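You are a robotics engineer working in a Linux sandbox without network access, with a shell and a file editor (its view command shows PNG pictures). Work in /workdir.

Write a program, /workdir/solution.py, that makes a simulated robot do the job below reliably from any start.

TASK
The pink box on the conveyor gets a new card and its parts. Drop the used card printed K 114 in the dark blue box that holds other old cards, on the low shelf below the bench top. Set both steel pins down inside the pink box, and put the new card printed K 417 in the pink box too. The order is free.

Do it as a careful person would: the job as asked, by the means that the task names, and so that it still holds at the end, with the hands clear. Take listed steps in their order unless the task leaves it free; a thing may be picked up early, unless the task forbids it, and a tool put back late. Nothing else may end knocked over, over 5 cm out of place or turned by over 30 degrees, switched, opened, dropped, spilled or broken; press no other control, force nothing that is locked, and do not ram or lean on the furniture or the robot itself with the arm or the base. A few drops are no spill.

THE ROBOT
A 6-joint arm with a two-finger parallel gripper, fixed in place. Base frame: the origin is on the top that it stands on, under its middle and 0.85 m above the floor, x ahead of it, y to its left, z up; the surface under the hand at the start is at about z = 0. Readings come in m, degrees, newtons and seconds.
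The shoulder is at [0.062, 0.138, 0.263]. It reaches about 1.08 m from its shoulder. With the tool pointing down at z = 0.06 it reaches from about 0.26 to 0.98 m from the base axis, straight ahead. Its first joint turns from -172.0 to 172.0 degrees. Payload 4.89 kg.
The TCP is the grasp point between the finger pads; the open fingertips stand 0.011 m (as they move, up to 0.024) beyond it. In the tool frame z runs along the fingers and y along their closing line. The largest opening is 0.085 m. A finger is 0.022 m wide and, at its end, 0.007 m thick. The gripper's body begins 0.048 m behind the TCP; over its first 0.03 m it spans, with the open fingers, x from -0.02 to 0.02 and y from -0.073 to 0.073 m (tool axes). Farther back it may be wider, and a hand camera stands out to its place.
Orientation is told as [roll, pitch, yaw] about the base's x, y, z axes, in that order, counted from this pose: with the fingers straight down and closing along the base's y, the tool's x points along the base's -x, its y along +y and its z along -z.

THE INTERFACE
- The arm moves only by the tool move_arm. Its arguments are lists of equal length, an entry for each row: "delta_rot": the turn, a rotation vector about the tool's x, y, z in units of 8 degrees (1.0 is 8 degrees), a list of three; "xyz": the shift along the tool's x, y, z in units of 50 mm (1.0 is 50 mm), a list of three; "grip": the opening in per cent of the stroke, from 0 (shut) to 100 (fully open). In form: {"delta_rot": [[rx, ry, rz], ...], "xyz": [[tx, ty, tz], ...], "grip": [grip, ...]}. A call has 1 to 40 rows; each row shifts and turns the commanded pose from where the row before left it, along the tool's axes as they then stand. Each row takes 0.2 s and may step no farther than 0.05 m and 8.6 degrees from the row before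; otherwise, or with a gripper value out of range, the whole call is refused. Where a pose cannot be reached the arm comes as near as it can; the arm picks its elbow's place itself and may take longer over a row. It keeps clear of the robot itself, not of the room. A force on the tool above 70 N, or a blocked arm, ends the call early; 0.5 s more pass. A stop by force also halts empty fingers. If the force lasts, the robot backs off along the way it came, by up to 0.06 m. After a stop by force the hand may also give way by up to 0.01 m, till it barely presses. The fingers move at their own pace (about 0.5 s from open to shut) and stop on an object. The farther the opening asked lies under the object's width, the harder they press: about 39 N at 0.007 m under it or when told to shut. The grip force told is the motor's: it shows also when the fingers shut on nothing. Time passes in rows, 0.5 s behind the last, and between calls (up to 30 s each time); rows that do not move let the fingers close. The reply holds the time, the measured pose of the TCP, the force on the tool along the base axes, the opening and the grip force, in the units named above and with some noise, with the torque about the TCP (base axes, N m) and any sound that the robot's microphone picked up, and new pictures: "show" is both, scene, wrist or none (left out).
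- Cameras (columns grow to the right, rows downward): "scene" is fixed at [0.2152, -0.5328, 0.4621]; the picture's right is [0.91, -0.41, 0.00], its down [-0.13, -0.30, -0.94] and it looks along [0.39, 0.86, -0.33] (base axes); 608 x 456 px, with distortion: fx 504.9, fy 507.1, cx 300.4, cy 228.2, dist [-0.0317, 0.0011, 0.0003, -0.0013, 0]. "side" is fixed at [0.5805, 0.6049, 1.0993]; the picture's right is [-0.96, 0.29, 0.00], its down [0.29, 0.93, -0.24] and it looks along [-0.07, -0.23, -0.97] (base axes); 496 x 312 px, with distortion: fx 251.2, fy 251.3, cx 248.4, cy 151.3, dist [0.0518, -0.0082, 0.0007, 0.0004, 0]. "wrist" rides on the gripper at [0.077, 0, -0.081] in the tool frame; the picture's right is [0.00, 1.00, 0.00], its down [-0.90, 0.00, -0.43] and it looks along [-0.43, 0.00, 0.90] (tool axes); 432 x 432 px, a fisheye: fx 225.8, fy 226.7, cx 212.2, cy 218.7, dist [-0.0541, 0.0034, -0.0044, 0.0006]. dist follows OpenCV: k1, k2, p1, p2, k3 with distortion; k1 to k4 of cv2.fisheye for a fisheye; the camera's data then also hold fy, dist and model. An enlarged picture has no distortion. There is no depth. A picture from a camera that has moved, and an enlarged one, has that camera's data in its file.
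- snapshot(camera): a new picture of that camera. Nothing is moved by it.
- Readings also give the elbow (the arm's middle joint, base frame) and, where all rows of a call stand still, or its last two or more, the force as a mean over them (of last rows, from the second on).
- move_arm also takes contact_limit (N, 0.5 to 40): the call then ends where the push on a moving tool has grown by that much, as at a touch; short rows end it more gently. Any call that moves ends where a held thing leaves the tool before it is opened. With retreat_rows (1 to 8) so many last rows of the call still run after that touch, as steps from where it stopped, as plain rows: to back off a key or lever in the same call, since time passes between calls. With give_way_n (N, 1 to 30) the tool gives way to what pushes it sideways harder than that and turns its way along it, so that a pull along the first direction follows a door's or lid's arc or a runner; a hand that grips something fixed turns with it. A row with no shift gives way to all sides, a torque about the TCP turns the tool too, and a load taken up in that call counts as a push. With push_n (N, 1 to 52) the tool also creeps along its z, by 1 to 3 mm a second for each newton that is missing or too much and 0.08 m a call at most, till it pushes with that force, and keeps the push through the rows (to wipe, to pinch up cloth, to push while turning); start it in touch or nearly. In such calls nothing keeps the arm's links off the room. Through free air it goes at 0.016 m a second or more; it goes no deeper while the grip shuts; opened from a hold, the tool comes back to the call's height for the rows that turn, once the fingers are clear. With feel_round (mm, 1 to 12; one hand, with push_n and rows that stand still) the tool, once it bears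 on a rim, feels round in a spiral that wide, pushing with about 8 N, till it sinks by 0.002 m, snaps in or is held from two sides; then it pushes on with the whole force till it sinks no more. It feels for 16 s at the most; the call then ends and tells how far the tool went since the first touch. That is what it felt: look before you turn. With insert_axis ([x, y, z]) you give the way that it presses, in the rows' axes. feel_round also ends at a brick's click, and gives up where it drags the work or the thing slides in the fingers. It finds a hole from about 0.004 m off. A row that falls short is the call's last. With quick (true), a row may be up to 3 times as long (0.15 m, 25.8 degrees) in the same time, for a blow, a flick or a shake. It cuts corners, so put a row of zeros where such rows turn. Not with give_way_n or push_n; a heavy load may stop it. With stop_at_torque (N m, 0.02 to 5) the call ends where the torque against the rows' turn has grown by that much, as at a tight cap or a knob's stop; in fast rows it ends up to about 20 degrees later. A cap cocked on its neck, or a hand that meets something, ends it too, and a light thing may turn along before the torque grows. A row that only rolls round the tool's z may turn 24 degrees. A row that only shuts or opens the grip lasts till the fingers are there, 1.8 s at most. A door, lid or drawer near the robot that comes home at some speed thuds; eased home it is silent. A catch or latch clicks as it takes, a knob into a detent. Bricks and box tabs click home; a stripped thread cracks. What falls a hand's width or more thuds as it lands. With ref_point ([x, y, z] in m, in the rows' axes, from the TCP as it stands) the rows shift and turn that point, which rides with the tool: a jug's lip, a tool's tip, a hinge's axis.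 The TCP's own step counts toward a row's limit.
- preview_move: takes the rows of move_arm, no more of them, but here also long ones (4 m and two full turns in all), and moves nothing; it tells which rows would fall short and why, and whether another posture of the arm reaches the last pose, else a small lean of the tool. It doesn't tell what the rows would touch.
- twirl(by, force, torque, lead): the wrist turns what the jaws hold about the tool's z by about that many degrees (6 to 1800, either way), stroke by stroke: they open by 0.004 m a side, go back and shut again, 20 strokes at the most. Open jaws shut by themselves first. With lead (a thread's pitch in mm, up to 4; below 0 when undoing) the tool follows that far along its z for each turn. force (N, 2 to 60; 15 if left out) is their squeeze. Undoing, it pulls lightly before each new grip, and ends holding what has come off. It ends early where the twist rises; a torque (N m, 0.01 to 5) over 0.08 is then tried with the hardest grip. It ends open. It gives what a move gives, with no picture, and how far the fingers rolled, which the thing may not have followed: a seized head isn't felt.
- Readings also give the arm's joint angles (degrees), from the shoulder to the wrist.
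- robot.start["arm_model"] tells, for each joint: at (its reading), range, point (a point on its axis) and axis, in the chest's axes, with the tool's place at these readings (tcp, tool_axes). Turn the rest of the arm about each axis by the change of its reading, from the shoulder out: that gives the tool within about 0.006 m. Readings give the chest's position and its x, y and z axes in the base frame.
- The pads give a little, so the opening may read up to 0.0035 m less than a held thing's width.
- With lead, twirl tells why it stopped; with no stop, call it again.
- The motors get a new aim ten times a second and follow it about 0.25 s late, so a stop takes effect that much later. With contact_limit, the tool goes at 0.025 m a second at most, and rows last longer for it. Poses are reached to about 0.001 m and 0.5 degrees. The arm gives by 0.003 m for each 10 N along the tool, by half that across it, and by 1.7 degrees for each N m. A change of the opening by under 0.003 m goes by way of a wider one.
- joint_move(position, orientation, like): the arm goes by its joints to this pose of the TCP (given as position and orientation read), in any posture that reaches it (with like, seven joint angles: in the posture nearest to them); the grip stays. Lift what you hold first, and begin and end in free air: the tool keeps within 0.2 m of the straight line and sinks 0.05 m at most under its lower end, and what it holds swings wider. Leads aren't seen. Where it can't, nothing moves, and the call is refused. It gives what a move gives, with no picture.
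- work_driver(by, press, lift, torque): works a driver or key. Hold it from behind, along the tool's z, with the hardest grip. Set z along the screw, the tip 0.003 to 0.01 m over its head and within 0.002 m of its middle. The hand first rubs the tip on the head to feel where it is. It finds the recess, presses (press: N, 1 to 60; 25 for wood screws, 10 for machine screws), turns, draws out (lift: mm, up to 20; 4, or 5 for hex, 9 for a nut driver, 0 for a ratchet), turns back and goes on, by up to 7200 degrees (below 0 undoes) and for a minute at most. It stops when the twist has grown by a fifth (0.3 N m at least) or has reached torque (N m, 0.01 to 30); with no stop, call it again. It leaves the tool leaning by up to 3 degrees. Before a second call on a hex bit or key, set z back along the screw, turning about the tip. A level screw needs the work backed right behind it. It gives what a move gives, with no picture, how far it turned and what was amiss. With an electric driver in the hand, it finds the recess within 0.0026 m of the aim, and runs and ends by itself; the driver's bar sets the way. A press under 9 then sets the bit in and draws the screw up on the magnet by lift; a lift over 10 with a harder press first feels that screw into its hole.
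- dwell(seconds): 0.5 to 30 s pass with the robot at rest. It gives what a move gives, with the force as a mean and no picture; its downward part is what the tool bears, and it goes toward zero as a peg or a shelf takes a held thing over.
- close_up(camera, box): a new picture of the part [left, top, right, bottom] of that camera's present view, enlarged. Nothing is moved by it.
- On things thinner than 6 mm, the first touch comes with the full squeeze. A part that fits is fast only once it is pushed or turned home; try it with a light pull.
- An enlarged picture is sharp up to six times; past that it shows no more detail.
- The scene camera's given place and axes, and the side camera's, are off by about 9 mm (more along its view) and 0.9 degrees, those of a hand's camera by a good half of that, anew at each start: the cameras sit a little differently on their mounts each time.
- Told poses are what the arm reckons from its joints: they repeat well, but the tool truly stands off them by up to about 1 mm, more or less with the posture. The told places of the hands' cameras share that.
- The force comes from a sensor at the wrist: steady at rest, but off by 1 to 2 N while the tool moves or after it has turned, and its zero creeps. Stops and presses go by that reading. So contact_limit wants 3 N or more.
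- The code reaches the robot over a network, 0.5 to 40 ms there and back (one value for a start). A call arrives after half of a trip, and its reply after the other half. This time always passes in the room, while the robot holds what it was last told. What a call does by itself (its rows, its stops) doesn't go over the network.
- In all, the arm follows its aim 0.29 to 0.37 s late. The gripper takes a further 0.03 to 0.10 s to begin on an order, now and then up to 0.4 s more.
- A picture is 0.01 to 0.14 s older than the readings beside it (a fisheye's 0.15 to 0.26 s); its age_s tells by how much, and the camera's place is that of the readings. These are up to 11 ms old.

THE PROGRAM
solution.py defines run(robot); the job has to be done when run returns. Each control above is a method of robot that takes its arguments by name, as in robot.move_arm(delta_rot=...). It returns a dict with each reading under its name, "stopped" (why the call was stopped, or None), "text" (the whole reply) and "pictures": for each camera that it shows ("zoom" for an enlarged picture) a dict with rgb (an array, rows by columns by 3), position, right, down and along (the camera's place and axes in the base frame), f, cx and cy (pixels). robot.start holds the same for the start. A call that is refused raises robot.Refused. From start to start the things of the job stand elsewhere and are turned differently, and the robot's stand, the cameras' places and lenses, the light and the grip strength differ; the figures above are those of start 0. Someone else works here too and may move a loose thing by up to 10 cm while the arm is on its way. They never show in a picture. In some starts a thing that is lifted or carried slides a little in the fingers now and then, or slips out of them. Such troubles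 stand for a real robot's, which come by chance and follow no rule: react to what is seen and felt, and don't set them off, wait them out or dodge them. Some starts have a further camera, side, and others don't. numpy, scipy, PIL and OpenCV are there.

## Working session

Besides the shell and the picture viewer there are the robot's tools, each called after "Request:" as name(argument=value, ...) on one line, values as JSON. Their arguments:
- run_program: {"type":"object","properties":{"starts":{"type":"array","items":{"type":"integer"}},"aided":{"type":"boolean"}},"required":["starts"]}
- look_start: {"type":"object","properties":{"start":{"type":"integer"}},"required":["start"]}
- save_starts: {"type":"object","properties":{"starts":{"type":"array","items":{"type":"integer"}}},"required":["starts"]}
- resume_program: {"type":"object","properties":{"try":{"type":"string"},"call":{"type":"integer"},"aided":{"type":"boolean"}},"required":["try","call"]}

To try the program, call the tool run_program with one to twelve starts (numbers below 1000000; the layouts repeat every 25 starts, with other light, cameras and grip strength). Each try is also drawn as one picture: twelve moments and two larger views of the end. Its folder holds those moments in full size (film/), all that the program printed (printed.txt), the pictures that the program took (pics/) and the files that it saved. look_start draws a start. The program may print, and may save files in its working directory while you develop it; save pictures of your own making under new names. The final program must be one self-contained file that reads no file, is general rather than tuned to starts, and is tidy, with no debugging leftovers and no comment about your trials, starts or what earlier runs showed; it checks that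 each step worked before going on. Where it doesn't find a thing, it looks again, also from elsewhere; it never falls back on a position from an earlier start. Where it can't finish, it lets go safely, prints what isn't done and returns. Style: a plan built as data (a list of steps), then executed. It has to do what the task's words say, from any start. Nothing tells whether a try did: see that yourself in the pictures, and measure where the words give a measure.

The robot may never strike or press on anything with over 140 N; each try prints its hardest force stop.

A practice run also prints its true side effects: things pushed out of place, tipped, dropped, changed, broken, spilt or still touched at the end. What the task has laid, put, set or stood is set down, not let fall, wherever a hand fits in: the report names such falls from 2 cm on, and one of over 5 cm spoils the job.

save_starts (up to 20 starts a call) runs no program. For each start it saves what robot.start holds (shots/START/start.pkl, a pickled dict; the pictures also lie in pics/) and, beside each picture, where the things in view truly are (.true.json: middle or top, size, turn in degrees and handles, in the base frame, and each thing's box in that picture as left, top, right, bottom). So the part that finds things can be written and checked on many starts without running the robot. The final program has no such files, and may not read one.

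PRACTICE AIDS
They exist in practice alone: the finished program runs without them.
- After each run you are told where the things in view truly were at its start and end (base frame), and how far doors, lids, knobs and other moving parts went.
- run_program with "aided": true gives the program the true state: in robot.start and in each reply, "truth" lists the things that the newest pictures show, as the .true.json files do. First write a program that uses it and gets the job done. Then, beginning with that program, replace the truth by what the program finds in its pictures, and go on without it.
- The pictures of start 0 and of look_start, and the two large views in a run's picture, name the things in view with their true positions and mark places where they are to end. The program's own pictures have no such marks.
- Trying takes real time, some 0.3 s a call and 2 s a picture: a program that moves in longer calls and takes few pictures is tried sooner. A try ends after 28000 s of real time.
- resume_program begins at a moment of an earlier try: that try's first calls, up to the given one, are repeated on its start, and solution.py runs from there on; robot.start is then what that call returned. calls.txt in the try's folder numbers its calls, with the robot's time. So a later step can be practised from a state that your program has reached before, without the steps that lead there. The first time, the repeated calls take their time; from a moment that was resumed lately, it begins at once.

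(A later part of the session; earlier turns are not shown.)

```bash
            score = score + weight * correlate(greyness(rgb) * seen, ring / ring.sum())
    score[beyond(local, size) > -0.018] = 0
    peaks = (score == ndimage.maximum_filter(score, round(0.04 / step))) & (score > 0.42)
    return list(feet[peaks][np.argsort(-score[peaks])])


# ---------------------------------------------------------------- finding and reading cards

Outline = namedtuple("Outline", "frame view pixels good")


def card_template(step):
    """How dark a card and its surround look from afar, and the area that this covers."""
    points = grid(0.12, step / 4)
    x, y = points[..., 0], points[..., 1]
    ink = np.float32(beyond(points, CARD) > 0)
    for x0, x1, y0, y1, darkness in CARD_PRINT:
        ink[(x > x0) & (x < x1) & (y > y0) & (y < y1)] = darkness
    return cv2.GaussianBlur(ink, (0, 0), 3.2)[::4, ::4], (beyond(points, CARD) < 0.007)[::4, ::4]


def spot_cards(view, centre, half, levels, yaws=range(0, 360, 5), least=0.5, step=0.004):
    """Rough frames of what looks like a card, best first; the size at which the print appears gives the height."""
    ink, area = card_template(step)
    found = []
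    for z in levels:
        points = grid(half, step / 4) + np.r_[centre[:2], z]
        rgb, seen = view.sample(points)
        grey = cv2.GaussianBlur(rgb.mean(-1), (0, 0), 2.5)[::4, ::4]
        paper = cv2.dilate(grey, cv2.getStructuringElement(cv2.MORPH_ELLIPSE, (7, 7)))
        dark = np.minimum(1 - grey / (paper + 1), 0.35) * seen[::4, ::4]
        scores = []
        for yaw in yaws:
            template, weight = turned(ink, yaw), turned(area, yaw)
            weight /= weight.sum()
            template -= (template * weight).sum()
            spread = correlate(dark ** 2, weight) - correlate(dark, weight) ** 2 + 0.002
            scores.append(correlate(dark, template * weight) / np.sqrt(spread * (template ** 2 * weight).sum()))
        best, turn = np.max(scores, 0), np.argmax(scores, 0)
        for i, j in np.argwhere((best == ndimage.maximum_filter(best, 15)) & (best > least)):
            found.append((best[i, j], Frame(points[4 * i, 4 * j], yaws[turn[i, j]])))
    cards = []
    for _, card in sorted(found, key=lambda entry: -entry[0]):
        pixel = view.project(card.origin)
        if all(beyond(other.into(view.on_level(pixel, other.origin[2])[0]), 1.4 * CARD) > 0 for other in cards):
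            cards.append(card)
    return cards


def edge_points(size):
    """Points along the sides of a centred rectangle, and the outward normal at each."""
    along = np.linspace(-0.42, 0.42, 24)[:, None]
    normals = np.array([[1.0, 0, 0], [0, 1, 0], [-1, 0, 0], [0, -1, 0]])
    points = np.concatenate([n / 2 + along * [-n[1], n[0], 0] for n in normals]) * np.r_[size, 0]
    return points, np.repeat(normals, len(along), 0)


def edge_errors(view, pixels, frame, size):
    points, normals = edge_points(size)
    return ((frame.into(view.on_level(pixels, frame.origin[2])) - points) * normals).sum(1)


def trace(view, frame, size, prepare, reaches, step):
    """Draw a level rectangle of known size onto the edges near it, searching less far at each round."""
    points, normals = edge_points(size)
    each = np.arange(len(points))
    for reach in reaches:
        sheet = grid(size / 2 + reach + 0.004, step)
        rgb, seen = view.sample(frame.out(sheet))
        offsets = np.arange(-reach, reach + step / 4, step / 4)
        probes = points[:, None] + normals[:, None] * offsets[:, None]
        cells = np.float32((probes - sheet[0, 0])[..., :2] * [1, -1] / step)
        profiles = np.atleast_3d(cv2.remap(cv2.GaussianBlur(prepare(rgb), (0, 0), 1.2), cells, None, cv2.INTER_CUBIC))
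        slope = np.linalg.norm(ndimage.gaussian_filter1d(profiles, 2, axis=1, order=1), axis=2)
        edge = (slope * (1 - 0.6 * (offsets / reach) ** 2) * (1 - 0.3 * offsets / reach)).argmax(1)
        good = cv2.remap(np.uint8(seen), cells, None, cv2.INTER_NEAREST).all(1)
        good &= slope[each, edge] > 0.15 * np.percentile(slope[each, edge], 75)
        pixels = np.where(good[:, None], view.project(frame.out(probes[each, edge])), view.centre)
        guess = np.r_[frame.origin, frame.yaw]

        def errors(x):
            return np.r_[edge_errors(view, pixels, Frame(x[:3], x[3]), size)[good], (x - guess) * [0.01, 0.01, 0.01, 1e-5]]

        fit = least_squares(errors, guess, loss="cauchy", f_scale=reach / 5, x_scale=[1, 1, 1, 500]).x
        frame = Frame(fit[:3], fit[3])
    return Outline(frame, view, pixels, good & (np.abs(edge_errors(view, pixels, frame, size)) < 2 * step))


def without_print(rgb):
    return cv2.morphologyEx(np.sqrt(rgb), cv2.MORPH_CLOSE, np.ones((9, 9)))


def lettering(text):
    image, x = np.zeros((120, 300), np.uint8), 2.0
    for letter in text:
        strokes = [np.array(stroke) + [x, 2] for stroke in GLYPHS[letter]]
        cv2.polylines(image, [np.int32(stroke * 10) for stroke in strokes], False, 1, 14)
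        x = max([stroke[:, 0].max() for stroke in strokes], default=x) + 1.9
    return image


def signature(ink):
    x, y, width, height = cv2.boundingRect(ink)
    small = cv2.resize(np.float32(ink[y:y + height, x:x + width]), (72, 32), interpolation=cv2.INTER_AREA)
    return cv2.GaussianBlur(small, (0, 0), 1.2).ravel()


def read_number(view, card):
    """Which of the job's two numbers is printed on a card, or None."""
    rgb, seen = view.sample(card.out(grid((0.027, 0.0105), 0.0003) + NUMBER_FIELD))
    grey = cv2.GaussianBlur(rgb.mean(-1), (0, 0), 1)
    ink = cv2.morphologyEx(np.uint8(grey < np.percentile(grey, [5, 80]).mean()), cv2.MORPH_OPEN, np.ones((5, 3)))
    _, labels, stats, _ = cv2.connectedComponentsWithStats(ink)
    ink &= stats[labels, cv2.CC_STAT_HEIGHT] > len(ink) / 2
    if not seen.all() or not ink.any():
        return None
    likeness, number = max((np.corrcoef(signature(ink), signature(lettering(text)))[0, 1], text)
                           for text in (USED_CARD, NEW_CARD))
    return number if likeness > 0.72 else None


def read_cards(view, centre):
    """The exact outlines of the job's cards near a point, by their numbers."""
    cards = {}
    for rough in spot_cards(view, centre, 0.22, centre[2] + np.array([-0.025, 0, 0.025])):
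        closer = spot_cards(view, rough.origin, 0.14, rough.origin[2] + np.linspace(-0.02, 0.02, 9),
                            rough.yaw + np.array([-2, 0, 2]), least=0.6)
        for card in [c for c in closer if np.linalg.norm((c.origin - rough.origin)[:2]) < 0.04][:1]:
            outline = trace(view, card, CARD, without_print, (0.006, 0.003, 0.0015), 0.0005)
            number = read_number(view, outline.frame)
            if number and outline.good.mean() > 0.7:
                cards.setdefault(number, outline)
    return cards


def fit_mount(sightings):
    """The camera mount with which the cards' outlines, seen from several poses, agree; and the error that is left."""
    first = {number: outline.frame for cards in sightings for number, outline in cards.items()}
    guess = np.concatenate([np.zeros(6)] + [np.r_[frame.origin, frame.yaw] for frame in first.values()])

    def errors(x):
        frames = {number: Frame(row[:3], row[3]) for number, row in zip(first, x[6:].reshape(-1, 4))}
        return 1000 * np.concatenate([0.1 * x[:6]] + [
            edge_errors(outline.view.remounted(x[:6]), outline.pixels, frames[number], CARD)[outline.good]
            for cards in sightings for number, outline in cards.items()])

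    fit = least_squares(errors, guess, loss="soft_l1", f_scale=0.5)
    return fit.x[:6], np.sqrt(np.mean(fit.fun ** 2)) / 1000


# ---------------------------------------------------------------- planning moves

NO_LOAD = np.zeros((0, 3))
PIN_LOAD = np.array([(x, y, 0.04) for x in (-0.012, 0.012) for y in (-0.012, 0.012)])


def card_load(lead):
    """Points of an arched card in the tool's frame; its middle lies lead ahead of the fingers, away from the camera."""
    return np.array([(x - lead, y, z) for x in np.linspace(-CARD[0] / 2, CARD[0] / 2, 7)
                     for y, z in ((-0.036, 0.009), (0, -0.009), (0.036, 0.009))])


def carried(poses, points):
    return poses[:, None, :3] + points @ tool_axes(poses).transpose(0, 2, 1)


def posture(poses):
    """The first joint's angle and the places of the two inner wrist joints at each pose."""
    along = tool_axes(poses)[:, :, 2]
    centre = poses[:, :3] - 0.242 * along
    x, y, _ = (centre - SHOULDER).T
    swing = np.arctan2(y, x) - np.arcsin(np.minimum(1, 0.134 / np.hypot(x, y)))
    across = np.c_[-np.sin(swing), np.cos(swing), 0 * swing]
    back = np.cross(across, along)
    middle = centre + 0.1 * back / np.linalg.norm(back, axis=1, keepdims=True)
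    return np.degrees(swing), middle - 0.127 * across, middle


def unwound(pose):
    """The pose with its yaw counted as the last joint has to turn for it."""
    swing = posture(pose[None])[0][0]
    return np.r_[pose[:5], swing + wrap(pose[5] - swing)]


def arm_slack(poses):
    """How far the arm is from being stretched out, folded onto itself or leaning its elbow back on its stand."""
    swing, wrist, _ = posture(poses)
    span = np.linalg.norm(wrist - SHOULDER, axis=1)
    bend = np.clip((UPPER_ARM ** 2 + span ** 2 - FOREARM ** 2) / (2 * UPPER_ARM * span), -1, 1)
    lean = np.degrees(np.arccos((wrist[:, 2] - SHOULDER[2]) / span) - np.arccos(bend))
    return np.min([span - 0.173, 0.805 - span, np.where((swing > 5) & (swing < 110), (lean + 12) * 0.007, 1)], axis=0)


def clearance(poses, obstacles, load):
    """The least distance of hand, load and wrist from the obstacles at each pose, less a margin."""
    _, inner, middle = posture(poses)
    wrist = np.stack([inner, (inner + middle) / 2, middle + 0.15 * (middle - inner)], 1)
    centres = np.concatenate([carried(poses, np.r_[HAND_BALLS[:, :3], load]), wrist], 1)
    radii = np.r_[HAND_BALLS[:, 3] + 0.01, np.full(len(load), 0.006), 0.066, 0.055, 0.055]
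    least = np.full(len(poses), np.inf)
    for frame, low, high in obstacles:
        local = frame.into(centres)
        gaps = np.maximum(local - high, low - local)
        distance = np.linalg.norm(np.maximum(gaps, 0), axis=-1) + np.minimum(gaps.max(-1), 0)
        least = np.minimum(least, (distance - radii).min(1))
    return least


def leeway(poses, obstacles, load):
    return np.minimum(arm_slack(poses), clearance(poses, obstacles, load))


def ways_across(start, goal, height, obstacles, load, pitfalls):
    """Ways up to a height, round the robot and down to a goal: short, clear and not over pitfalls, best first."""
    share = np.linspace(0, 1, 25)
    level = np.linspace(*[at_height(pose, max(pose[2], height)) for pose in (start, goal)], len(share))
    radius = np.linspace(*[np.linalg.norm(pose[:2] - SHOULDER[:2]) for pose in (start, goal)], len(share))
    angle = np.radians(np.linspace(bearing(start), bearing(goal), len(share)))
    ways = []
    for bulge in np.arange(-40, 21) * 0.01:
        way = level.copy()
        way[:, :2] = SHOULDER[:2] + (radius + bulge * np.sin(np.pi * share))[:, None] * np.c_[np.cos(angle), np.sin(angle)]
        clear = clearance(way, obstacles, load).min()
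        if clear > 0 and arm_slack(way[1:-1]).min() > 0:
            steps = np.linalg.norm(np.diff(way[:, :3], axis=0), axis=1)
            risky = sum(beyond(frame.into(way[1:, :3]), size) < 0 for frame, size in pitfalls)
            ways.append(((steps * (1 + 3 * risky)).sum() + 50 * max(0.03 - clear, 0), np.vstack([way, goal])))
    return [way for _, way in sorted(ways, key=lambda entry: entry[0])]


def drop_cost(poses, dark, load):
    """How badly a card let go at each pose would miss the dark box's opening."""
    card = dark.into(carried(poses, load))
    excess = np.maximum(np.abs(card[..., :2]) - (DARK_INSIDE / 2 - [0.02, 0.025]), 0)
    middle = card.mean(1)
    askew = np.maximum(np.abs(wrap(poses[:, 5] - dark.yaw, 180)) - 15, 0)
    return (np.sqrt((excess ** 2).sum(2).mean(1)) + 0.03 * np.linalg.norm(middle[:, :2], axis=1)
            + 0.02 * np.abs(middle[:, 2] - 0.02) + 4e-6 * (2 * poses[:, 3] ** 2 + poses[:, 4] ** 2) + 1e-4 * askew)


def drop_poses(station, dark, obstacles, load, rng):
    """Clear poses from which the card falls into the dark box, best first, found by narrowing random search."""
    obstacles = obstacles + [(station, (-2, CONVEYOR_EDGE, 0), (2, 0.3, 1))]
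    x, y, z = station.into(dark.origin)
    found = []
    for flip in (0, 180):
        for rise, freedom in ((0.028, 0.25), (0.07, 1.0)):
            mean = np.r_[station.out([x, min(y, CONVEYOR_EDGE - 0.08), z + rise]), 0, 0, dark.yaw + flip]
            spread = np.diag([0.025, 0.015, 0.025 * freedom, 15 * freedom, 15 * freedom, 15]) ** 2
            for stage in range(16):
                poses = rng.multivariate_normal(mean, spread, 300)
                poses[:, 3:5] = np.clip(poses[:, 3:5], -28, 28)
                room = leeway(poses, obstacles, load)
                cost = drop_cost(poses, dark, load) + np.maximum(0.001 - room, 0) * (0.5 + 0.25 * stage)
                best = np.argsort(cost)[:40]
                spread = 0.3 * spread + 0.7 * (poses[best] - mean).T @ (poses[best] - mean) / len(best)
                mean = poses[best].mean(0)
            if room[best[0]] > 0 and cost[best[0]] < 0.045:
                found.append((cost[best[0]], unwound(poses[best[0]])))
    return [pose for _, pose in sorted(found, key=lambda entry: entry[0])]


def ways_into_gap(station, dark, obstacles, load, count=500):
    """Ways (top, entry, drop) down between bench and conveyor and then sideways over the dark box."""
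    rng = np.random.default_rng(0)
    for drop in drop_poses(station, dark, obstacles, load, rng):
        drops = np.tile(drop, (count, 1))
        entry = drops.copy()
        entry[:, :3] += np.c_[rng.normal(0, 0.12, count) * rng.random(count), rng.uniform(-0.14, 0, count),
                              rng.uniform(-0.05, 0.05, count).clip(0)] @ station.axes.T
        entry[:, 3:5] *= rng.uniform(0.2, 1.2, (count, 1))
        entry[:, 5] += rng.normal(0, 15, count)
        top = entry.copy()
        top[:, :2] += rng.normal(0, 0.05, (count, 2)) * rng.random((count, 1))
        top[:, 2] = OVER_BOXES
        top[:, 3:5] *= rng.random((count, 1))
        paths = np.concatenate([np.linspace(drops, entry, 9, axis=1), np.linspace(entry, top, 15, axis=1)], 1)
        room = leeway(paths.reshape(-1, 6), obstacles, load).reshape(count, -1)
        detour = np.linalg.norm((entry - drop) * [1, 1, 1, 0.002, 0.002, 0.002], axis=1)
        merit = np.minimum(room, 0.02).mean(1) + 5 * np.minimum(room.min(1), 0) - 0.02 * detour
        for k in np.argsort(-merit)[:3]:
            if room[k].min() > -0.002:
                yield top[k], entry[k], drop


# ---------------------------------------------------------------- the arm

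class Lost(Trouble):
    """What the hand held has left it."""


class Arm:
    """The robot's controls in terms of base-frame poses; it notices when a held thing is gone."""

    def __init__(self, robot):
        self.robot, self.reading = robot, robot.start
        self.grip, self.load, self.mount = OPEN, NO_LOAD, np.zeros(6)
        self.first_view = self.view_of(robot.start["pictures"]["wrist"])

    @property
    def pose(self):
        roll, pitch, yaw = self.reading["orientation"]
        joints = self.reading["joint angles"]
        wound = joints[0] - joints[-1]
        return np.r_[self.reading["position"], roll, pitch, wound + wrap(yaw - wound)]

    def rows(self, way, step, turn):
        """Rows that lead through the poses, starting and ending gently."""
        poses = np.vstack([self.pose, *way])
        legs = np.diff(poses, axis=0)
        effort = np.maximum(np.linalg.norm(legs[:, :3], axis=1) / step, np.abs(legs[:, 3:]).sum(1) / turn)
        marks = np.r_[0, np.cumsum(effort + 1e-6)]
        count = int(np.ceil(marks[-1]))
        pace = np.convolve(np.ones(count), np.ones(3 if count > 2 else 1))
        stops = np.r_[0, np.cumsum(pace)] / pace.sum() * marks[-1]
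        poses = np.column_stack([np.interp(stops, marks, column) for column in poses.T])
        axes = Rotation.from_matrix(tool_axes(poses))
        shifts = axes[:-1].inv().apply(np.diff(poses[:, :3], axis=0)) / 0.05
        return np.c_[shifts, (axes[:-1].inv() * axes[1:]).as_rotvec(degrees=True) / 8]

    def orders(self, rows):
        return {"xyz": rows[:, :3].tolist(), "delta_rot": rows[:, 3:].tolist(), "grip": [self.grip] * len(rows)}

    def can_go(self, *way):
        coarseness = max(1.0, len(self.rows(way, 0.04, 10)) / 36)
        rows = self.rows(way, 0.04 * coarseness, 10 * coarseness)
        return "fall short" not in self.robot.preview_move(**self.orders(rows))["text"]

    def go(self, *way, feel=None):
        """Move through the poses. With feel (N) it goes slowly, ends at a touch and tells whether there was one."""
        step, turn = (0.03, 6) if len(self.load) else (0.045, 8)
        options = {"contact_limit": feel} if feel else {}
        rows = np.r_[self.rows(way, step, turn), np.zeros((2, 6))]
        for first in range(0, len(rows), 40):
            self.reading = self.robot.move_arm(**self.orders(rows[first:first + 40]), **options)
            if self.reading["stopped"]:
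                break
        self.check_load()
        stopped = self.reading["stopped"]
        if stopped and "left the tool" in stopped:
            nearest = np.linalg.norm(np.array(way)[:, :3] - self.pose[:3], axis=1).argmin()
            return self.go(*way[nearest:], feel=feel)
        if stopped and not feel:
            raise Trouble(f"the arm was {stopped}")
        if not stopped and np.linalg.norm(self.pose[:3] - way[-1][:3]) > 0.008:
            raise Trouble("the arm fell short of its aim")
        return bool(stopped)

    def set_grip(self, grip, **options):
        self.grip = grip
        self.reading = self.robot.move_arm(**self.orders(np.zeros((3, 6))), **options)

    def take(self, grip, load, **options):
        self.set_grip(grip, **options)
        self.load = load

    def let_go(self, grip):
        self.load = NO_LOAD
        self.set_grip(grip)

    def check_load(self):
        if len(self.load) and (self.reading["grip_force"] < 1.0 or self.reading["grip_width"] < 0.008):
            self.load = NO_LOAD
            raise Lost("the fingers are empty")

    def view_of(self, picture):
        return View(picture, self.pose, self.reading["grip_width"], self.mount)

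    def look(self):
        return self.view_of(self.robot.snapshot(camera="wrist")["pictures"]["wrist"])

    def look_closely(self, points):
        """An enlarged picture of the part of the wrist camera's view that holds the points."""
        self.reading = self.robot.dwell(seconds=0.5)
        camera = self.first_view.remounted(self.mount)
        in_tool = (np.reshape(points, (-1, 3)) - self.pose[:3]) @ tool_axes(self.pose)
        pixels = camera.project(carried(camera.pose[None], in_tool)[0]).clip(30, len(camera.rgb) - 30)
        half = np.clip(np.ptp(pixels, axis=0).max() / 2, 40, 140)
        middle = ((pixels.min(0) + pixels.max(0)) / 2).clip(half + 10, len(camera.rgb) - half - 10)
        box = [int(edge) for edge in np.r_[middle - half, middle + half]]
        return self.view_of(self.robot.close_up(camera="wrist", box=box)["pictures"]["zoom"])


# ---------------------------------------------------------------- the job

class Job:
    """What has been found so far, and the steps of the plan."""

    def __init__(self, robot):
        self.robot, self.arm = robot, Arm(robot)
        self.station = self.pink = self.dark = self.tray = None
        self.pink_view = self.bench_view = self.dark_view = None
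        self.cards_at = self.taken_at = None
        self.cards, self.posts, self.pitfalls = {}, [], []

    # Getting about

    def obstacles(self):
        boxes = [(Frame([0, 0, 0]), *BASE_PLATE)] + self.posts
        if self.station:
            boxes += [(self.station, *corners) for corners in FURNITURE.values()]
        return boxes + [(frame, np.r_[-size / 2, -BOX_DEPTH], np.r_[size / 2, 0])
                        for frame, size in ((self.pink, PINK), (self.dark, DARK)) if frame]

    def try_travel(self, goal, *onward):
        """Go to the goal, provided that it and the poses that are to follow it are in reach."""
        arm = self.arm
        height = OVER_BOXES if self.posts else OVER_POSTS
        pitfalls = self.pitfalls if arm.load is PIN_LOAD else []
        for way in ways_across(arm.pose, goal, height, self.obstacles(), arm.load, pitfalls)[:9:4]:
            if arm.can_go(*way, *onward):
                arm.go(*way)
                return True
        return False

    def travel(self, goal, *onward):
        if not self.try_travel(goal, *onward):
            raise Trouble(f"no clear way to {goal[:3].round(2)}")

    def place_camera(self, eye, yaw, roll=0.0, pitch=0.0):
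        """Bring the wrist camera to a point, or as near beside it as the arm can."""
        pose = np.r_[eye, roll, pitch, yaw]
        pose[:3] -= tool_axes(pose) @ HAND_CAMERA
        shifts = sorted(grid(0.24, 0.03).reshape(-1, 3), key=np.linalg.norm)
        poses = pose + np.c_[shifts, np.zeros((len(shifts), 3))]
        poses = poses[leeway(poses, self.obstacles(), self.arm.load) > 0.015]
        if not any(self.try_travel(unwound(pose)) for pose in poses[:12:3]):
            raise Trouble(f"the camera cannot be brought to {np.round(eye, 2)}")

    def bench_views(self):
        """Pictures from high over one part of the bench after another."""
        for x in (0.45, 0.7, 0.15, -0.45):
            self.place_camera(self.station.out([x, BENCH_EDGE + 0.11, OVER_POSTS - HAND_CAMERA[2]]), self.station.yaw)
            yield self.arm.look()

    def withdraw(self):
        """Put back what the hand still holds, and lift the hand clear."""
        arm = self.arm
        if arm.pose[2] < OVER_BOXES - 0.01:
            arm.go(at_height(arm.pose, OVER_BOXES), feel=15)
        if len(arm.load):
            self.travel(at_height(self.taken_at, self.taken_at[2] + 0.03))
            arm.go(self.taken_at, feel=4)
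            arm.let_go(OFF_PIN if arm.load is PIN_LOAD else ROUND_CARD)
            arm.go(at_height(arm.pose, OVER_BOXES))

    # The pink box

    def pink_in(self, view):
        points = grid(0.42, 0.003) + at_height(view.eye, PINK_RIM)
        share, box = match_box(view, is_pink, PINK, points, view.past_hand(points, self.arm.load))
        return share, Frame(box.origin, outward(box.yaw + 90, box.origin) - 90)

    def anchor_station(self):
        box = trace(self.pink_view.remounted(self.arm.mount), self.pink, PINK, redness, (0.02, 0.008), 0.002).frame
        self.pink = Frame(at_height(box.origin, PINK_RIM), box.yaw)
        self.station = Frame(at_height(box.origin, 0), box.yaw)

    def find_pink_box(self):
        pictures = self.robot.start["pictures"]
        hints = [bearing(place) for camera in ("side", "wrist", "scene") if camera in pictures
                 for place in pink_hints(View(pictures[camera]))]
        for direction in hints + [0, 50, 100, -50, -100]:
            place, yaw = SHOULDER + 0.62 * about_z(direction)[:, 0], direction - 90
            for _ in range(3):
                self.place_camera(at_height(place, OVER_POSTS - HAND_CAMERA[2]), yaw)
                view = self.arm.look()
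                share, box = self.pink_in(view)
                if share > 0.5 and np.linalg.norm((box.origin - view.eye)[:2]) < 0.06:
                    self.pink, self.pink_view = box, view
                    return self.anchor_station()
                if share < 0.1:
                    break
                place, yaw = box.origin, box.yaw
        raise Trouble("no pink box is to be seen")

    def look_over_pink_box(self):
        """Look down into the pink box, following it if it has been moved."""
        for _ in range(3):
            self.place_camera(at_height(self.pink.origin, 0.45), self.pink.yaw)
            share, box = self.pink_in(self.arm.look())
            if share > 0.3:
                if np.linalg.norm(box.origin - self.pink.origin) < 0.012:
                    return
                self.pink = box
        raise Trouble("the pink box is no longer where it was")

    def pink_contents(self):
        """The cards and the number of pins that are seen on the pink box's floor."""
        self.place_camera(at_height(self.pink.origin, 0.34), self.pink.yaw)
        floor = Frame(at_height(self.pink.origin, FLOOR), self.pink.yaw)
        view = self.arm.look_closely(floor.out(edge_points(PINK_INSIDE)[0]))
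        return read_cards(view, floor.origin), len(standing_pins(view, floor, PINK_INSIDE))

    # The cards

    def find_cards(self):
        for view in self.bench_views():
            cards = spot_cards(view, view.eye, 0.36, np.arange(0, 0.2, 0.03), least=0.6)
            if cards:
                pair = [card for card in cards[:2] if np.linalg.norm(card.origin - cards[0].origin) < 0.2]
                self.cards_at = Frame(np.mean([card.origin for card in pair], 0), outward(pair[0].yaw, pair[0].origin))
                self.bench_view, self.posts = view, spot_posts(view, self.station)
                return self.calibrate_on_cards()
        raise Trouble("no card is to be seen on the bench")

    def calibrate_on_cards(self):
        """Read the cards from four sides, which also shows how the camera sits on its mount."""
        middle, sightings = self.cards_at, []
        for aside, height, yaw, roll in ((-0.03, 0.24, 70, 0), (-0.11, 0.22, 0, 25), (0.11, 0.22, 0, -25), (0.03, 0.24, -70, 0)):
            self.place_camera(middle.out([-0.02, aside, height]), middle.yaw + yaw, roll)
            view = self.arm.look_closely(middle.out(edge_points(np.array([0.27, 0.21]))[0]))
            sightings.append(read_cards(view, middle.origin))
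        if not all(sightings):
            raise Trouble("the cards cannot be read from all sides")
        mount, error = fit_mount(sightings)
        if error > 0.001:
            raise Trouble("the views of the cards do not agree")
        self.arm.mount = mount
        self.anchor_station()
        self.posts = spot_posts(self.bench_view.remounted(mount), self.station)
        self.cards = {number: outline.frame for cards in sightings for number, outline in cards.items()}
        gap_middle = self.station.out([np.mean(GAP_ENDS), (BENCH_EDGE + CONVEYOR_EDGE) / 2, 0])
        self.pitfalls = [(Frame(gap_middle, self.station.yaw), np.array([np.ptp(GAP_ENDS), CONVEYOR_EDGE - BENCH_EDGE]) + 0.2),
                         (middle, np.array([0.2, 0.3]))]

    def grip_on_card(self, card, lead):
        """The pose that grips a card by its long edges, as nearly lead behind its middle as the arm allows."""
        yaw = outward(card.yaw, card.origin)
        for lead in np.arange(lead, -0.026, -0.005):
            pose = unwound(np.r_[Frame(card.origin, yaw).out([-lead, 0, 0.004]), 0, 0, yaw])
            if arm_slack(pose[None])[0] > 0:
                return pose, lead
        raise Trouble("the card lies out of reach")

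    def pick_card(self, number, lead):
        arm = self.arm
        arm.grip = ROUND_CARD
        for _ in range(4):
            if number not in self.cards:
                self.search_card(number)
            expected = self.cards.pop(number)
            pose, _ = self.grip_on_card(expected, lead)
            self.travel(at_height(pose, pose[2] + 0.11))
            seen = read_cards(arm.look_closely(expected.out(edge_points(CARD + 0.04)[0])), expected.origin)
            self.cards.update({key: outline.frame for key, outline in seen.items()})
            if number in seen and np.linalg.norm(seen[number].frame.origin - expected.origin) < 0.03:
                break
        else:
            raise Trouble(f"card {number} cannot be made out from near")
        pose, lead = self.grip_on_card(self.cards[number], lead)
        arm.go(at_height(pose, pose[2] + 0.03))
        arm.go(pose, feel=4)
        self.taken_at = arm.pose
        arm.take(ON_CARD, card_load(lead))
        arm.go(at_height(pose, pose[2] + 0.05))

    def search_card(self, number):
        for view in self.bench_views():
            for card in spot_cards(view, view.eye, 0.36, np.arange(0, 0.2, 0.03), least=0.55)[:3]:
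                self.place_camera(card.origin + [0, 0, 0.24], outward(card.yaw, card.origin))
                seen = read_cards(self.arm.look_closely(card.out(edge_points(CARD + 0.06)[0])), card.origin)
                if number in seen:
                    self.cards[number] = seen[number].frame
                    return
        raise Trouble(f"card {number} is nowhere to be seen")

    def lay_card(self, number, spot):
        arm = self.arm
        self.pick_card(number, 0.0)
        self.look_over_pink_box()
        lead = -arm.load[:, 0].mean()
        pose = unwound(np.r_[self.pink.out([spot[0] - lead, spot[1], 0]), 0, 0, self.pink.yaw])
        self.travel(at_height(pose, FLOOR + 0.04))
        arm.go(at_height(pose, FLOOR + 0.008), feel=3.5)
        arm.let_go(ROUND_CARD)
        if number not in self.pink_contents()[0]:
            raise Trouble(f"card {number} is not seen in the pink box")

    # The dark box

    def through_gap(self, view, points):
        """Which of the points under the bench top the camera sees between bench and conveyor."""
        eye, local = self.station.into(view.eye), self.station.into(points)
        at_beam = eye[1] + (local[..., 1] - eye[1]) * (eye[2] + 0.08) / (eye[2] - local[..., 2])
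        return (at_beam < CONVEYOR_EDGE) & (at_beam > BENCH_EDGE - 0.02) & view.past_hand(points, self.arm.load)

    def dark_in(self, view):
        points = grid(0.4, 0.003) + self.station.out([0, CONVEYOR_EDGE - 0.1, DARK_RIM])
        return match_box(view, is_dark_blue, DARK, points, self.through_gap(view, points))

    def holds_cards(self, view, box):
        local = grid(0.3, 0.003)
        points = box.out(local - [0, 0, BOX_DEPTH])
        rgb, seen = view.sample(points)
        floor = seen & self.through_gap(view, points) & (beyond(local, DARK_INSIDE) < -0.02)
        return (floor & ~is_dark_blue(rgb)).sum() > 0.3 * floor.sum()

    def find_dark_box(self):
        for x in (0.05, 0.2, -0.1, -0.25):
            eye = self.station.out([x, CONVEYOR_EDGE - 0.12, OVER_BOXES + 0.1])
            self.place_camera(eye, self.station.yaw + 90, pitch=10)
            view = self.arm.look()
            share, box = self.dark_in(view)
            if share > 0.2 and self.holds_cards(view, box):
                self.dark, self.dark_view = box, view
                return
        raise Trouble("no dark blue box with cards is to be seen on the low shelf")

    def drop_card(self, number):
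        arm = self.arm
        self.pick_card(number, 0.025)
        for top, entry, drop in ways_into_gap(self.station, self.dark, self.obstacles(), arm.load):
            if self.try_travel(top, entry, drop):
                break
        else:
            raise Trouble("no clear way to the dark box")
        brink = entry + (top - entry) * (0.06 - entry[2]) / (top[2] - entry[2])
        arm.go(brink)
        try:
            arm.go(entry, drop, feel=6)
            if np.linalg.norm(arm.pose[:3] - drop[:3]) > 0.01:
                raise Trouble("the hand touched something on its way to the dark box")
            arm.let_go(ROUND_CARD - 3)
        finally:
            arm.go(*([entry] if arm.pose[2] < entry[2] + 0.01 else []), brink, top)
        arm.grip = OPEN
        self.travel(self.dark_view.pose)
        arm.look()

    # The pins

    def tray_in(self, view, half):
        points = grid(half, 0.003) + at_height(view.eye, TRAY_RIM)
        return match_box(view, is_red, TRAY, points, view.past_hand(points))

    def find_tray(self):
        share, self.tray = self.tray_in(self.bench_view.remounted(self.arm.mount), 0.6)
        views = self.bench_views()
        while share < 0.3:
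            view = next(views, None)
            if view is None:
                raise Trouble("no red tray is to be seen on the bench")
            share, self.tray = self.tray_in(view, 0.6)

    def pins_in_tray(self):
        for _ in range(3):
            self.place_camera(at_height(self.tray.origin, OVER_BOXES + 0.085), outward(self.tray.yaw, self.tray.origin, 90))
            expected = self.tray
            share, self.tray = self.tray_in(self.arm.look(), 0.36)
            if share < 0.4:
                self.find_tray()
            elif np.linalg.norm(self.tray.origin - expected.origin) < 0.04:
                return standing_pins(self.arm.look_closely(self.tray.out(edge_points(TRAY + 0.03)[0])), self.tray, TRAY)
        raise Trouble("the red tray cannot be made out from near")

    def grip_on_pin(self, foot, yaw):
        """The pose that grips a standing pin near its top, leaning the hand if it is far away."""
        for pitch in (0, -15, -25):
            pose = unwound(np.r_[foot + [0, 0, PIN_LENGTH - 0.005], 0, pitch, yaw])
            if arm_slack(np.array([pose, at_height(pose, OVER_BOXES)])).min() > 0:
                return pose
        raise Trouble("the pin stands out of reach")

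    def pick_pin(self):
        arm = self.arm
        arm.grip = OPEN
        pins = self.pins_in_tray()
        if not pins:
            raise Trouble("no pin stands in the tray")
        yaw = outward(self.tray.yaw, self.tray.origin, 90)
        pose = self.grip_on_pin(pins[0], yaw)
        self.travel(at_height(pose, pose[2] + 0.1))
        view = arm.look_closely(pins[0] + grid(0.045, 0.045) + [0, 0, PIN_LENGTH / 2])
        again = [foot for foot in standing_pins(view, self.tray, TRAY) if np.linalg.norm(foot - pins[0]) < 0.01]
        if not again:
            raise Trouble("the pin is no longer where it was")
        pose = self.grip_on_pin(again[0], yaw)
        arm.grip = ROUND_PIN
        arm.go(at_height(pose, pose[2] + 0.04))
        if arm.go(pose, feel=4):
            raise Trouble("the fingers touched something beside the pin")
        self.taken_at = arm.pose
        arm.take(SHUT, PIN_LOAD)
        arm.go(at_height(pose, pose[2] + 0.05))

    def set_pin(self, spot, count):
        arm = self.arm
        self.pick_pin()
        self.look_over_pink_box()
        pose = unwound(np.r_[self.pink.out([*spot, 0]), 0, self.taken_at[4], self.pink.yaw])
        self.travel(at_height(pose, FLOOR + PIN_LENGTH + 0.025))
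        if not arm.go(at_height(pose, FLOOR + 0.015), feel=4):
            raise Trouble("the pin did not meet the box's floor")
        arm.let_go(OFF_PIN)
        if self.pink_contents()[1] < count:
            raise Trouble("the pin is not seen in the pink box")


Step = namedtuple("Step", "name action arguments needs")

PLAN = [
    Step("find the pink box", Job.find_pink_box, (), ()),
    Step("find and read the cards", Job.find_cards, (), ("find the pink box",)),
    Step("find the dark blue box", Job.find_dark_box, (), ("find and read the cards",)),
    Step("drop the used card in the dark blue box", Job.drop_card, (USED_CARD,), ("find the dark blue box",)),
    Step("lay the new card in the pink box", Job.lay_card, (NEW_CARD, (0.0, 0.07)), ("find and read the cards",)),
    Step("find the tray of pins", Job.find_tray, (), ("find and read the cards",)),
    Step("set the first pin in the pink box", Job.set_pin, ((0.035, -0.015), 1), ("find the tray of pins",)),
    Step("set the second pin in the pink box", Job.set_pin, ((0.035, -0.08), 2), ("find the tray of pins",)),
]
ATTEMPTS = 1


def carry_out(job, step):
    """Try a step a few times, lifting the hand clear after each failure; tell whether it worked."""
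    for _ in range(ATTEMPTS):
        try:
            step.action(job, *step.arguments)
            return True
        except (Trouble, job.robot.Refused) as trouble:
            print(f"{step.name}: {trouble}")
        try:
            job.withdraw()
        except (Trouble, job.robot.Refused) as trouble:
            print(f"withdraw: {trouble}")
    return False


def run(robot):
    job, done = Job(robot), set()
    for step in PLAN:
        if done.issuperset(step.needs) and carry_out(job, step):
            done.add(step.name)
    left = [step.name for step in PLAN if step.name not in done]
    print("Not done: " + "; ".join(left) if left else "All steps are done.")
E
cat > dev/harness.py <<'E'


# ================= dev harness
import pickle as _pk, time as _tm, traceback as _tb, builtins as _bi
_LOG=[]; _OUT=[]; _T={}; _J=[]
def _say(*a): _bi.print(*a,file=open('out.txt','a'))
class _Proxy:
    def __init__(s,r): s._r=r; s.start=r.start; s.Refused=r.Refused; s.n=0; s.t=0; s.note(r.start)
    def note(s,r):
        new={}
        for t in r.get('truth',[]) or []:
            if 'size' in t: new.setdefault(t['name'],[]).append(t)
        _T.update(new); s.t=r.get('t',s.t)
    def __getattr__(s,k):
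        def f(**kw):
            s.n+=1; r=getattr(s._r,k)(**kw); s.note(r)
            if k=='preview_move' and 'every' not in r['text']: _say('  preview',s.n,r['text'][:140])
            if r.get('stopped') or 'sound' in r['text']: _say('  stop',s.n,s.t,str(r.get('stopped'))[:70],r.get('position'),r.get('force'),r.get('grip_width'),r.get('grip_force'),r.get('sound'))
            if 'left the tool' in str(r.get('stopped')): print('slip',s.n,r['position'],r['grip_width'],r['grip_force'])
            return r
        return f
_vo=Arm.view_of
def _view_of(self,p):
    v=_vo(self,p); import sys
    _LOG.append((sys._getframe(2).f_code.co_name,p,v.pose,v.opening,self.mount.copy(),dict(_T),self.robot.n)); return v
Arm.view_of=_view_of
def _err(p,*names):
    c=[t for n in names for t in _T.get(n,[])]
    if not c: return np.round(p,3)
    t=min(c,key=lambda t:np.linalg.norm(np.array(t['centre'])[:2]-p[:2])); A=_J[0].station.axes if _J[0].station else np.eye(3)
    return ((p-t['centre'])@A*1e3).round(1).tolist(),t['yaw']
def _spy(name,fmt):
    g=globals()[name]
    def f(*a,**k):
        t=_tm.time(); r=g(*a,**k); _say(' ',_J[0].robot.n,name,fmt(r,a),'%.1fs'%(_tm.time()-t)); return r
    globals()[name]=f
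_spy('match_box',lambda r,a:(a[1].__name__,round(float(r[0]),2),round(r[1].yaw),_err(r[1].origin,{'is_pink':'plastic box','is_red':'parts tray','is_dark_blue':'small plastic box'}[a[1].__name__])))
_spy('read_cards',lambda r,a:[(k,int(o.good.sum()),round(o.frame.yaw,1),_err(o.frame.origin,'used card','box card')) for k,o in r.items()])
_spy('fit_mount',lambda r,a:((r[0][:3]*1e3).round(1),np.degrees(r[0][3:]).round(2),round(r[1]*1e3,2)))
_spy('spot_posts',lambda r,a:[(p[1].round(3).tolist(),p[2].round(3).tolist()) for p in r]+[_err(a[1].origin,'plastic box'),round(a[1].yaw,2)])
_spy('standing_pins',lambda r,a:[_err(p,'steel pin') for p in r])
_spy('drop_poses',lambda r,a:[(round(float(drop_cost(p[None],a[1],a[3])[0]),4),a[0].into(p[:3]).round(3).tolist(),p[3:].round().tolist()) for p in r[:2]])
_co=carry_out
def carry_out(job,step):
    _J[:]=[job]; _say('STEP',step.name,job.robot.n,job.robot.t); return _co(job,step)
_run=run
def run(robot):
    try: _run(_Proxy(robot))
    finally: _pk.dump(_LOG,open('log.pkl','wb'))
E
cat > dev/mk.sh <<'E'
cd /workdir; cat dev/main.py dev/harness.py $@ > solution.py; python -c "import solution"
E
sh dev/mk.sh
```

```text
(no output)
```

Request:
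run_program(starts=[132,133], aided=true)

```text
start 132: the program ran to its end; ended at 178 s after 85 calls; force stops 0; side effects: none; picture: runs/013_start132/film.png
truly, at the start (base frame, m): used card middle [0.329, -0.053, 0.125], turned -45.0 degrees; small plastic box middle [0.15, 0.349, -0.223], turned -54.0 degrees; steel pin middle [0.365, -0.296, 0.027], turned 2.0 degrees; plastic box middle [0.318, 0.601, 0.074], turned -45.0 degrees; steel pin middle [0.398, -0.335, 0.027], turned 7.0 degrees; box card middle [0.389, 0.007, 0.125], turned -45.0 degrees; parts bin middle [0.344, -0.026, 0.063], turned -45.0 degrees
truly, at the end (base frame, m): used card middle [0.144, 0.337, -0.286], turned 61.0 degrees; small plastic box middle [0.15, 0.349, -0.223], turned -54.0 degrees; steel pin middle [0.364, -0.297, 0.027], turned 1.0 degrees; plastic box middle [0.318, 0.601, 0.074], turned -45.0 degrees; steel pin middle [0.397, -0.336, 0.027], turned 7.0 degrees; box card middle [0.366, 0.652, 0.004], turned -45.0 degrees; parts tray middle [0.419, -0.317, 0.018], turned -46.0 degrees; marker pen middle [0.526, -0.428, 0.009], turned 43.0 degrees; rubber stamp middle [0.608, -0.347, 0.039], turned 35.0 degrees; ink pad middle [0.599, -0.261, 0.006], turned -45.0 degrees; parts bin middle [0.344, -0.026, 0.063], turned -45.0 degrees
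truly, parts that move: right card clip turns from 0 (shut) to 12 (open) degrees: -0 at the start, -0 to -0 on the way, -0 at the end; conveyor roller turns from 0 (shut) to 360 (open) degrees: 0 at the start, 0 to 0 on the way, 0 at the end; conveyor roller turns from 0 (shut) to 360 (open) degrees: 0 at the start, 0 to 0 on the way, 0 at the end; conveyor roller turns from 0 (shut) to 360 (open) degrees: 0 at the start, 0 to 0 on the way, 0 at the end; conveyor roller turns from 0 (shut) to 360 (open) degrees: 0 at the start, 0 to 0 on the way, 0 at the end; rod switch turns from 0 (shut) to 90 (open) degrees: 0 at the start, 0 to 0 on the way, 0 at the end; speed dial turns from 0 (shut) to 90 (open) degrees: 45 at the start, 45 to 45 on the way, 45 at the end; clamp switch turns from 0 (shut) to 90 (open) degrees: 0 at the start, 0 to 0 on the way, 0 at the end
set the first pin in the pink box: the fingers touched something beside the pin
set the second pin in the pink box: the fingers touched something beside the pin
Not done: set the first pin in the pink box; set the second pin in the pink box

start 133: the program ran to its end; ended at 192 s after 97 calls; force stops 0; side effects: none; picture: runs/013_start133/film.png
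truly, at the start (base frame, m): used card middle [0.647, -0.301, 0.125], turned -45.0 degrees; small plastic box middle [0.498, 0.106, -0.223], turned 47.0 degrees; steel pin middle [0.779, -0.49, 0.027], turned 2.0 degrees; plastic box middle [0.636, 0.354, 0.074], turned -45.0 degrees; steel pin middle [0.813, -0.529, 0.027], turned 7.0 degrees; box card middle [0.707, -0.24, 0.125], turned -45.0 degrees; parts bin middle [0.662, -0.273, 0.063], turned -45.0 degrees
truly, at the end (base frame, m): used card middle [0.456, 0.087, -0.292], turned -41.0 degrees; small plastic box middle [0.498, 0.106, -0.223], turned 47.0 degrees; steel pin middle [0.652, 0.318, 0.027], turned 2.0 degrees; plastic box middle [0.636, 0.354, 0.074], turned -45.0 degrees; steel pin middle [0.813, -0.529, 0.027], turned 7.0 degrees; box card middle [0.687, 0.403, 0.004], turned -45.0 degrees; parts tray middle [0.834, -0.509, 0.018], turned -45.0 degrees; marker pen middle [0.94, -0.622, 0.009], turned 43.0 degrees; rubber stamp middle [1.022, -0.541, 0.039], turned 35.0 degrees; ink pad middle [1.013, -0.455, 0.006], turned -45.0 degrees; parts bin middle [0.662, -0.273, 0.063], turned -45.0 degrees
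truly, parts that move: right card clip turns from 0 (shut) to 12 (open) degrees: -0 at the start, -0 to -0 on the way, -0 at the end; conveyor roller turns from 0 (shut) to 360 (open) degrees: 0 at the start, 0 to 0 on the way, 0 at the end; conveyor roller turns from 0 (shut) to 360 (open) degrees: 0 at the start, 0 to 0 on the way, 0 at the end; conveyor roller turns from 0 (shut) to 360 (open) degrees: 0 at the start, 0 to 0 on the way, 0 at the end; conveyor roller turns from 0 (shut) to 360 (open) degrees: 0 at the start, 0 to 0 on the way, 0 at the end; conveyor roller turns from 0 (shut) to 360 (open) degrees: 0 at the start, 0 to 0 on the way, 0 at the end; conveyor roller turns from 0 (shut) to 360 (open) degrees: 0 at the start, 0 to 0 on the way, 0 at the end; conveyor roller turns from 0 (shut) to 360 (open) degrees: 0 at the start, 0 to 0 on the way, 0 at the end
lay the new card in the pink box: card K 417 is not seen in the pink box
set the second pin in the pink box: the fingers touched something beside the pin
Not done: lay the new card in the pink box; set the second pin in the pink box
```

```bash
cd /workdir; cut -c1-230 runs/013_*/out.txt
```

```text
STEP find the pink box 0 0.0
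  3 match_box ('is_pink', 0.82, 134, ([-5.4, 4.7, 74.0], -45.0)) 1.0s
STEP find and read the cards 3 3.7
  6 spot_posts [([0.675, -0.335, 0.0], [0.815, -0.295, 0.39]), ([0.91, -0.39, 0.0], [1.0, -0.35, 0.39]), ([-7.3, -3.2, -74.0], -45.0), -45.4] 0.1s
  10 read_cards [('K 417', 96, 314.5, ([-0.1, -6.8, 4.9], -45.0)), ('K 114', 96, 314.5, ([-0.7, -6.2, 5.6], -45.0))] 1.8s
  14 read_cards [('K 114', 96, 314.7, ([-4.5, -2.4, 4.5], -45.0)), ('K 417', 93, 314.5, ([-4.1, -2.9, 4.5], -45.0))] 1.4s
  18 read_cards [('K 114', 96, 314.2, ([-5.3, 1.7, 5.6], -45.0)), ('K 417', 96, 314.3, ([-4.5, 1.0, 5.5], -45.0))] 1.5s
  22 read_cards [('K 114', 96, 314.5, ([-2.1, 5.7, 5.2], -45.0)), ('K 417', 96, 314.6, ([-1.4, 5.2, 5.6], -45.0))] 1.7s
  22 fit_mount (array([-6.5,  0.5,  4.5]), array([-0.04,  0.06,  0.01]), np.float64(0.31)) 0.6s
  22 spot_posts [([0.675, -0.34, 0.0], [0.82, -0.295, 0.39]), ([0.905, -0.39, 0.0], [1.0, -0.355, 0.39]), ([-2.0, -0.3, -74.0], -45.0), -45.38] 0.1s
STEP find the dark blue box 22 37.0
  25 match_box ('is_dark_blue', 0.46, 36, ([2.0, -1.8, 74.0], -54.0)) 0.8s
STEP drop the used card in the dark blue box 25 45.3
  29 read_cards [('K 114', 96, 314.5, ([2.0, -0.6, 0.1], -45.0))] 1.9s
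  33 drop_poses [(0.0101, [0.06, -0.327, -0.115], [-9.0, 1.0, 53.0]), (0.0102, [0.062, -0.327, -0.114], [-9.0, 1.0, 53.0])] 1.8s
STEP lay the new card in the pink box 42 99.7
  46 read_cards [('K 417', 96, 314.5, ([1.7, -0.4, -0.3], -45.0))] 1.3s
  53 match_box ('is_pink', 0.42, 134, ([-1.7, 0.3, 74.0], -45.0)) 1.2s
  stop 56 125.9 stopped in row 3: the force on the tool changed by as much as was aske [0.3664, 0.6519, 0.0208] [0.3, -0.1, 1.3] 0.0691 3.7 None
  61 read_cards [('K 417', 96, 314.4, ([1.4, 0.1, 0.3], -45.0))] 1.7s
  61 standing_pins [] 0.6s
STEP find the tray of pins 61 131.5
  61 match_box ('is_red', 0.75, 134, ([-7.9, -0.3, 17.0], -45.0)) 1.2s
STEP set the first pin in the pink box 61 131.5
  64 match_box ('is_red', 0.85, 134, ([1.0, 0.6, 17.0], -45.0)) 0.9s
  66 standing_pins [([1.4, -0.2, -23.0], 7.0), ([0.9, -0.0, -23.0], 2.0)] 0.2s
  70 standing_pins [([3.4, -0.0, -23.0], 2.0), ([2.4, -0.2, -23.0], 7.0)] 0.2s
  stop 72 150.1 stopped in row 2: the force on the tool changed by as much as was aske [0.4002, -0.3369, 0.0511] [-0.2, -0.2, -0.2] 0.0301 0.0 None
STEP set the second pin in the pink box 73 158.6
  76 match_box ('is_red', 0.84, 134, ([2.7, -0.5, 17.0], -45.0)) 0.8s
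  78 standing_pins [([1.1, -0.3, -23.0], 7.0), ([0.5, 0.4, -23.0], 1.0)] 0.2s
  82 standing_pins [([2.5, -0.2, -23.0], 1.0), ([2.1, -0.3, -23.0], 7.0)] 0.2s
  stop 84 169.6 stopped in row 2: the force on the tool changed by as much as was aske [0.3992, -0.3381, 0.0502] [-0.5, -0.1, -0.1] 0.0294 0.1 None
STEP find the pink box 0 0.0
  3 match_box ('is_pink', 0.7, 136, ([-9.1, 0.2, 74.0], -45.0)) 1.0s
STEP find and read the cards 3 4.5
  6 spot_posts [([0.67, -0.345, 0.0], [0.785, -0.29, 0.39]), ([0.89, -0.395, 0.0], [1.0, -0.36, 0.39]), ([-5.7, -5.3, -74.0], -45.0), -44.59] 0.1s
  10 read_cards [('K 114', 96, 314.9, ([5.1, -10.5, 6.1], -45.0)), ('K 417', 96, 315.0, ([5.4, -11.9, 6.1], -45.0))] 1.8s
  14 read_cards [('K 114', 96, 315.1, ([-6.4, -8.9, 2.7], -45.0)), ('K 417', 90, 315.0, ([-5.7, -10.1, 2.3], -45.0))] 1.8s
  18 read_cards [('K 417', 96, 314.8, ([-5.8, -5.4, 7.6], -45.0)), ('K 114', 96, 314.7, ([-6.9, -3.7, 7.6], -45.0))] 1.7s
  22 read_cards [('K 114', 96, 314.9, ([-8.2, 5.0, 5.8], -45.0)), ('K 417', 96, 315.0, ([-7.7, 3.7, 6.5], -45.0))] 1.4s
  22 fit_mount (array([-8.6,  6. ,  5.9]), array([-0.18,  0.1 ,  0.02]), np.float64(0.33)) 0.5s
  22 spot_posts [([0.665, -0.345, 0.0], [0.805, -0.31, 0.39]), ([0.885, -0.395, 0.0], [1.0, -0.36, 0.39]), ([3.3, 0.3, -74.0], -45.0), -44.55] 0.1s
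STEP find the dark blue box 22 38.7
  25 match_box ('is_dark_blue', 0.33, 138, ([4.7, -6.2, 74.0], 47.0)) 1.1s
STEP drop the used card in the dark blue box 25 46.8
  29 read_cards [('K 114', 96, 314.9, ([1.6, -0.5, -1.3], -45.0))] 1.5s
  33 drop_poses [(0.0114, [0.053, -0.317, -0.1], [28.0, -1.0, -40.0]), (0.0114, [0.053, -0.318, -0.101], [28.0, 0.0, -41.0])] 2.1s
STEP lay the new card in the pink box 42 90.9
  46 read_cards [('K 417', 96, 315.0, ([2.4, -1.3, -1.2], -45.0))] 1.1s
  53 match_box ('is_pink', 0.44, 136, ([0.1, -1.0, 74.0], -45.0)) 1.2s
  stop 56 117.6 stopped in row 3: the force on the tool changed by as much as was aske [0.6886, 0.4018, 0.0202] [-0.2, -0.1, 0.7] 0.0694 3.1 None
  61 read_cards [] 1.5s
  61 standing_pins [] 0.6s
STEP find the tray of pins 61 123.4
  61 match_box ('is_red', 0.83, 134, ([-11.2, -0.4, 17.0], -45.0)) 1.2s
STEP set the first pin in the pink box 61 123.4
  64 match_box ('is_red', 0.84, 134, ([-4.1, -2.9, 17.0], -45.0)) 0.8s
  66 standing_pins [([1.8, -1.2, -23.0], 2.0), ([-0.3, -1.0, -23.0], 7.0)] 0.2s
  70 standing_pins [([1.8, -1.2, -23.0], 2.0), ([-1.4, -1.5, -23.0], 7.0)] 0.2s
  77 match_box ('is_pink', 0.69, 136, ([-0.2, -0.1, 74.0], -45.0)) 1.4s
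  stop 80 160.7 stopped in row 2: the force on the tool changed by as much as was aske [0.6532, 0.3169, 0.0452] [1.0, 0.0, 0.2] 0.0197 22.7 None
  85 read_cards [] 1.5s
  85 standing_pins [([1.7, -0.8, -23.0], 2.0)] 0.6s
STEP set the second pin in the pink box 85 166.1
  88 match_box ('is_red', 0.86, 134, ([-3.2, -3.0, 17.0], -45.0)) 0.8s
  90 standing_pins [([0.0, -1.1, -23.0], 7.0)] 0.2s
  94 standing_pins [([1.5, -1.7, -23.0], 7.0)] 0.2s
  stop 96 183.2 stopped in row 2: the force on the tool changed by as much as was aske [0.8132, -0.5318, 0.0529] [-0.2, -0.3, 0.5] 0.0296 0.7 None
```

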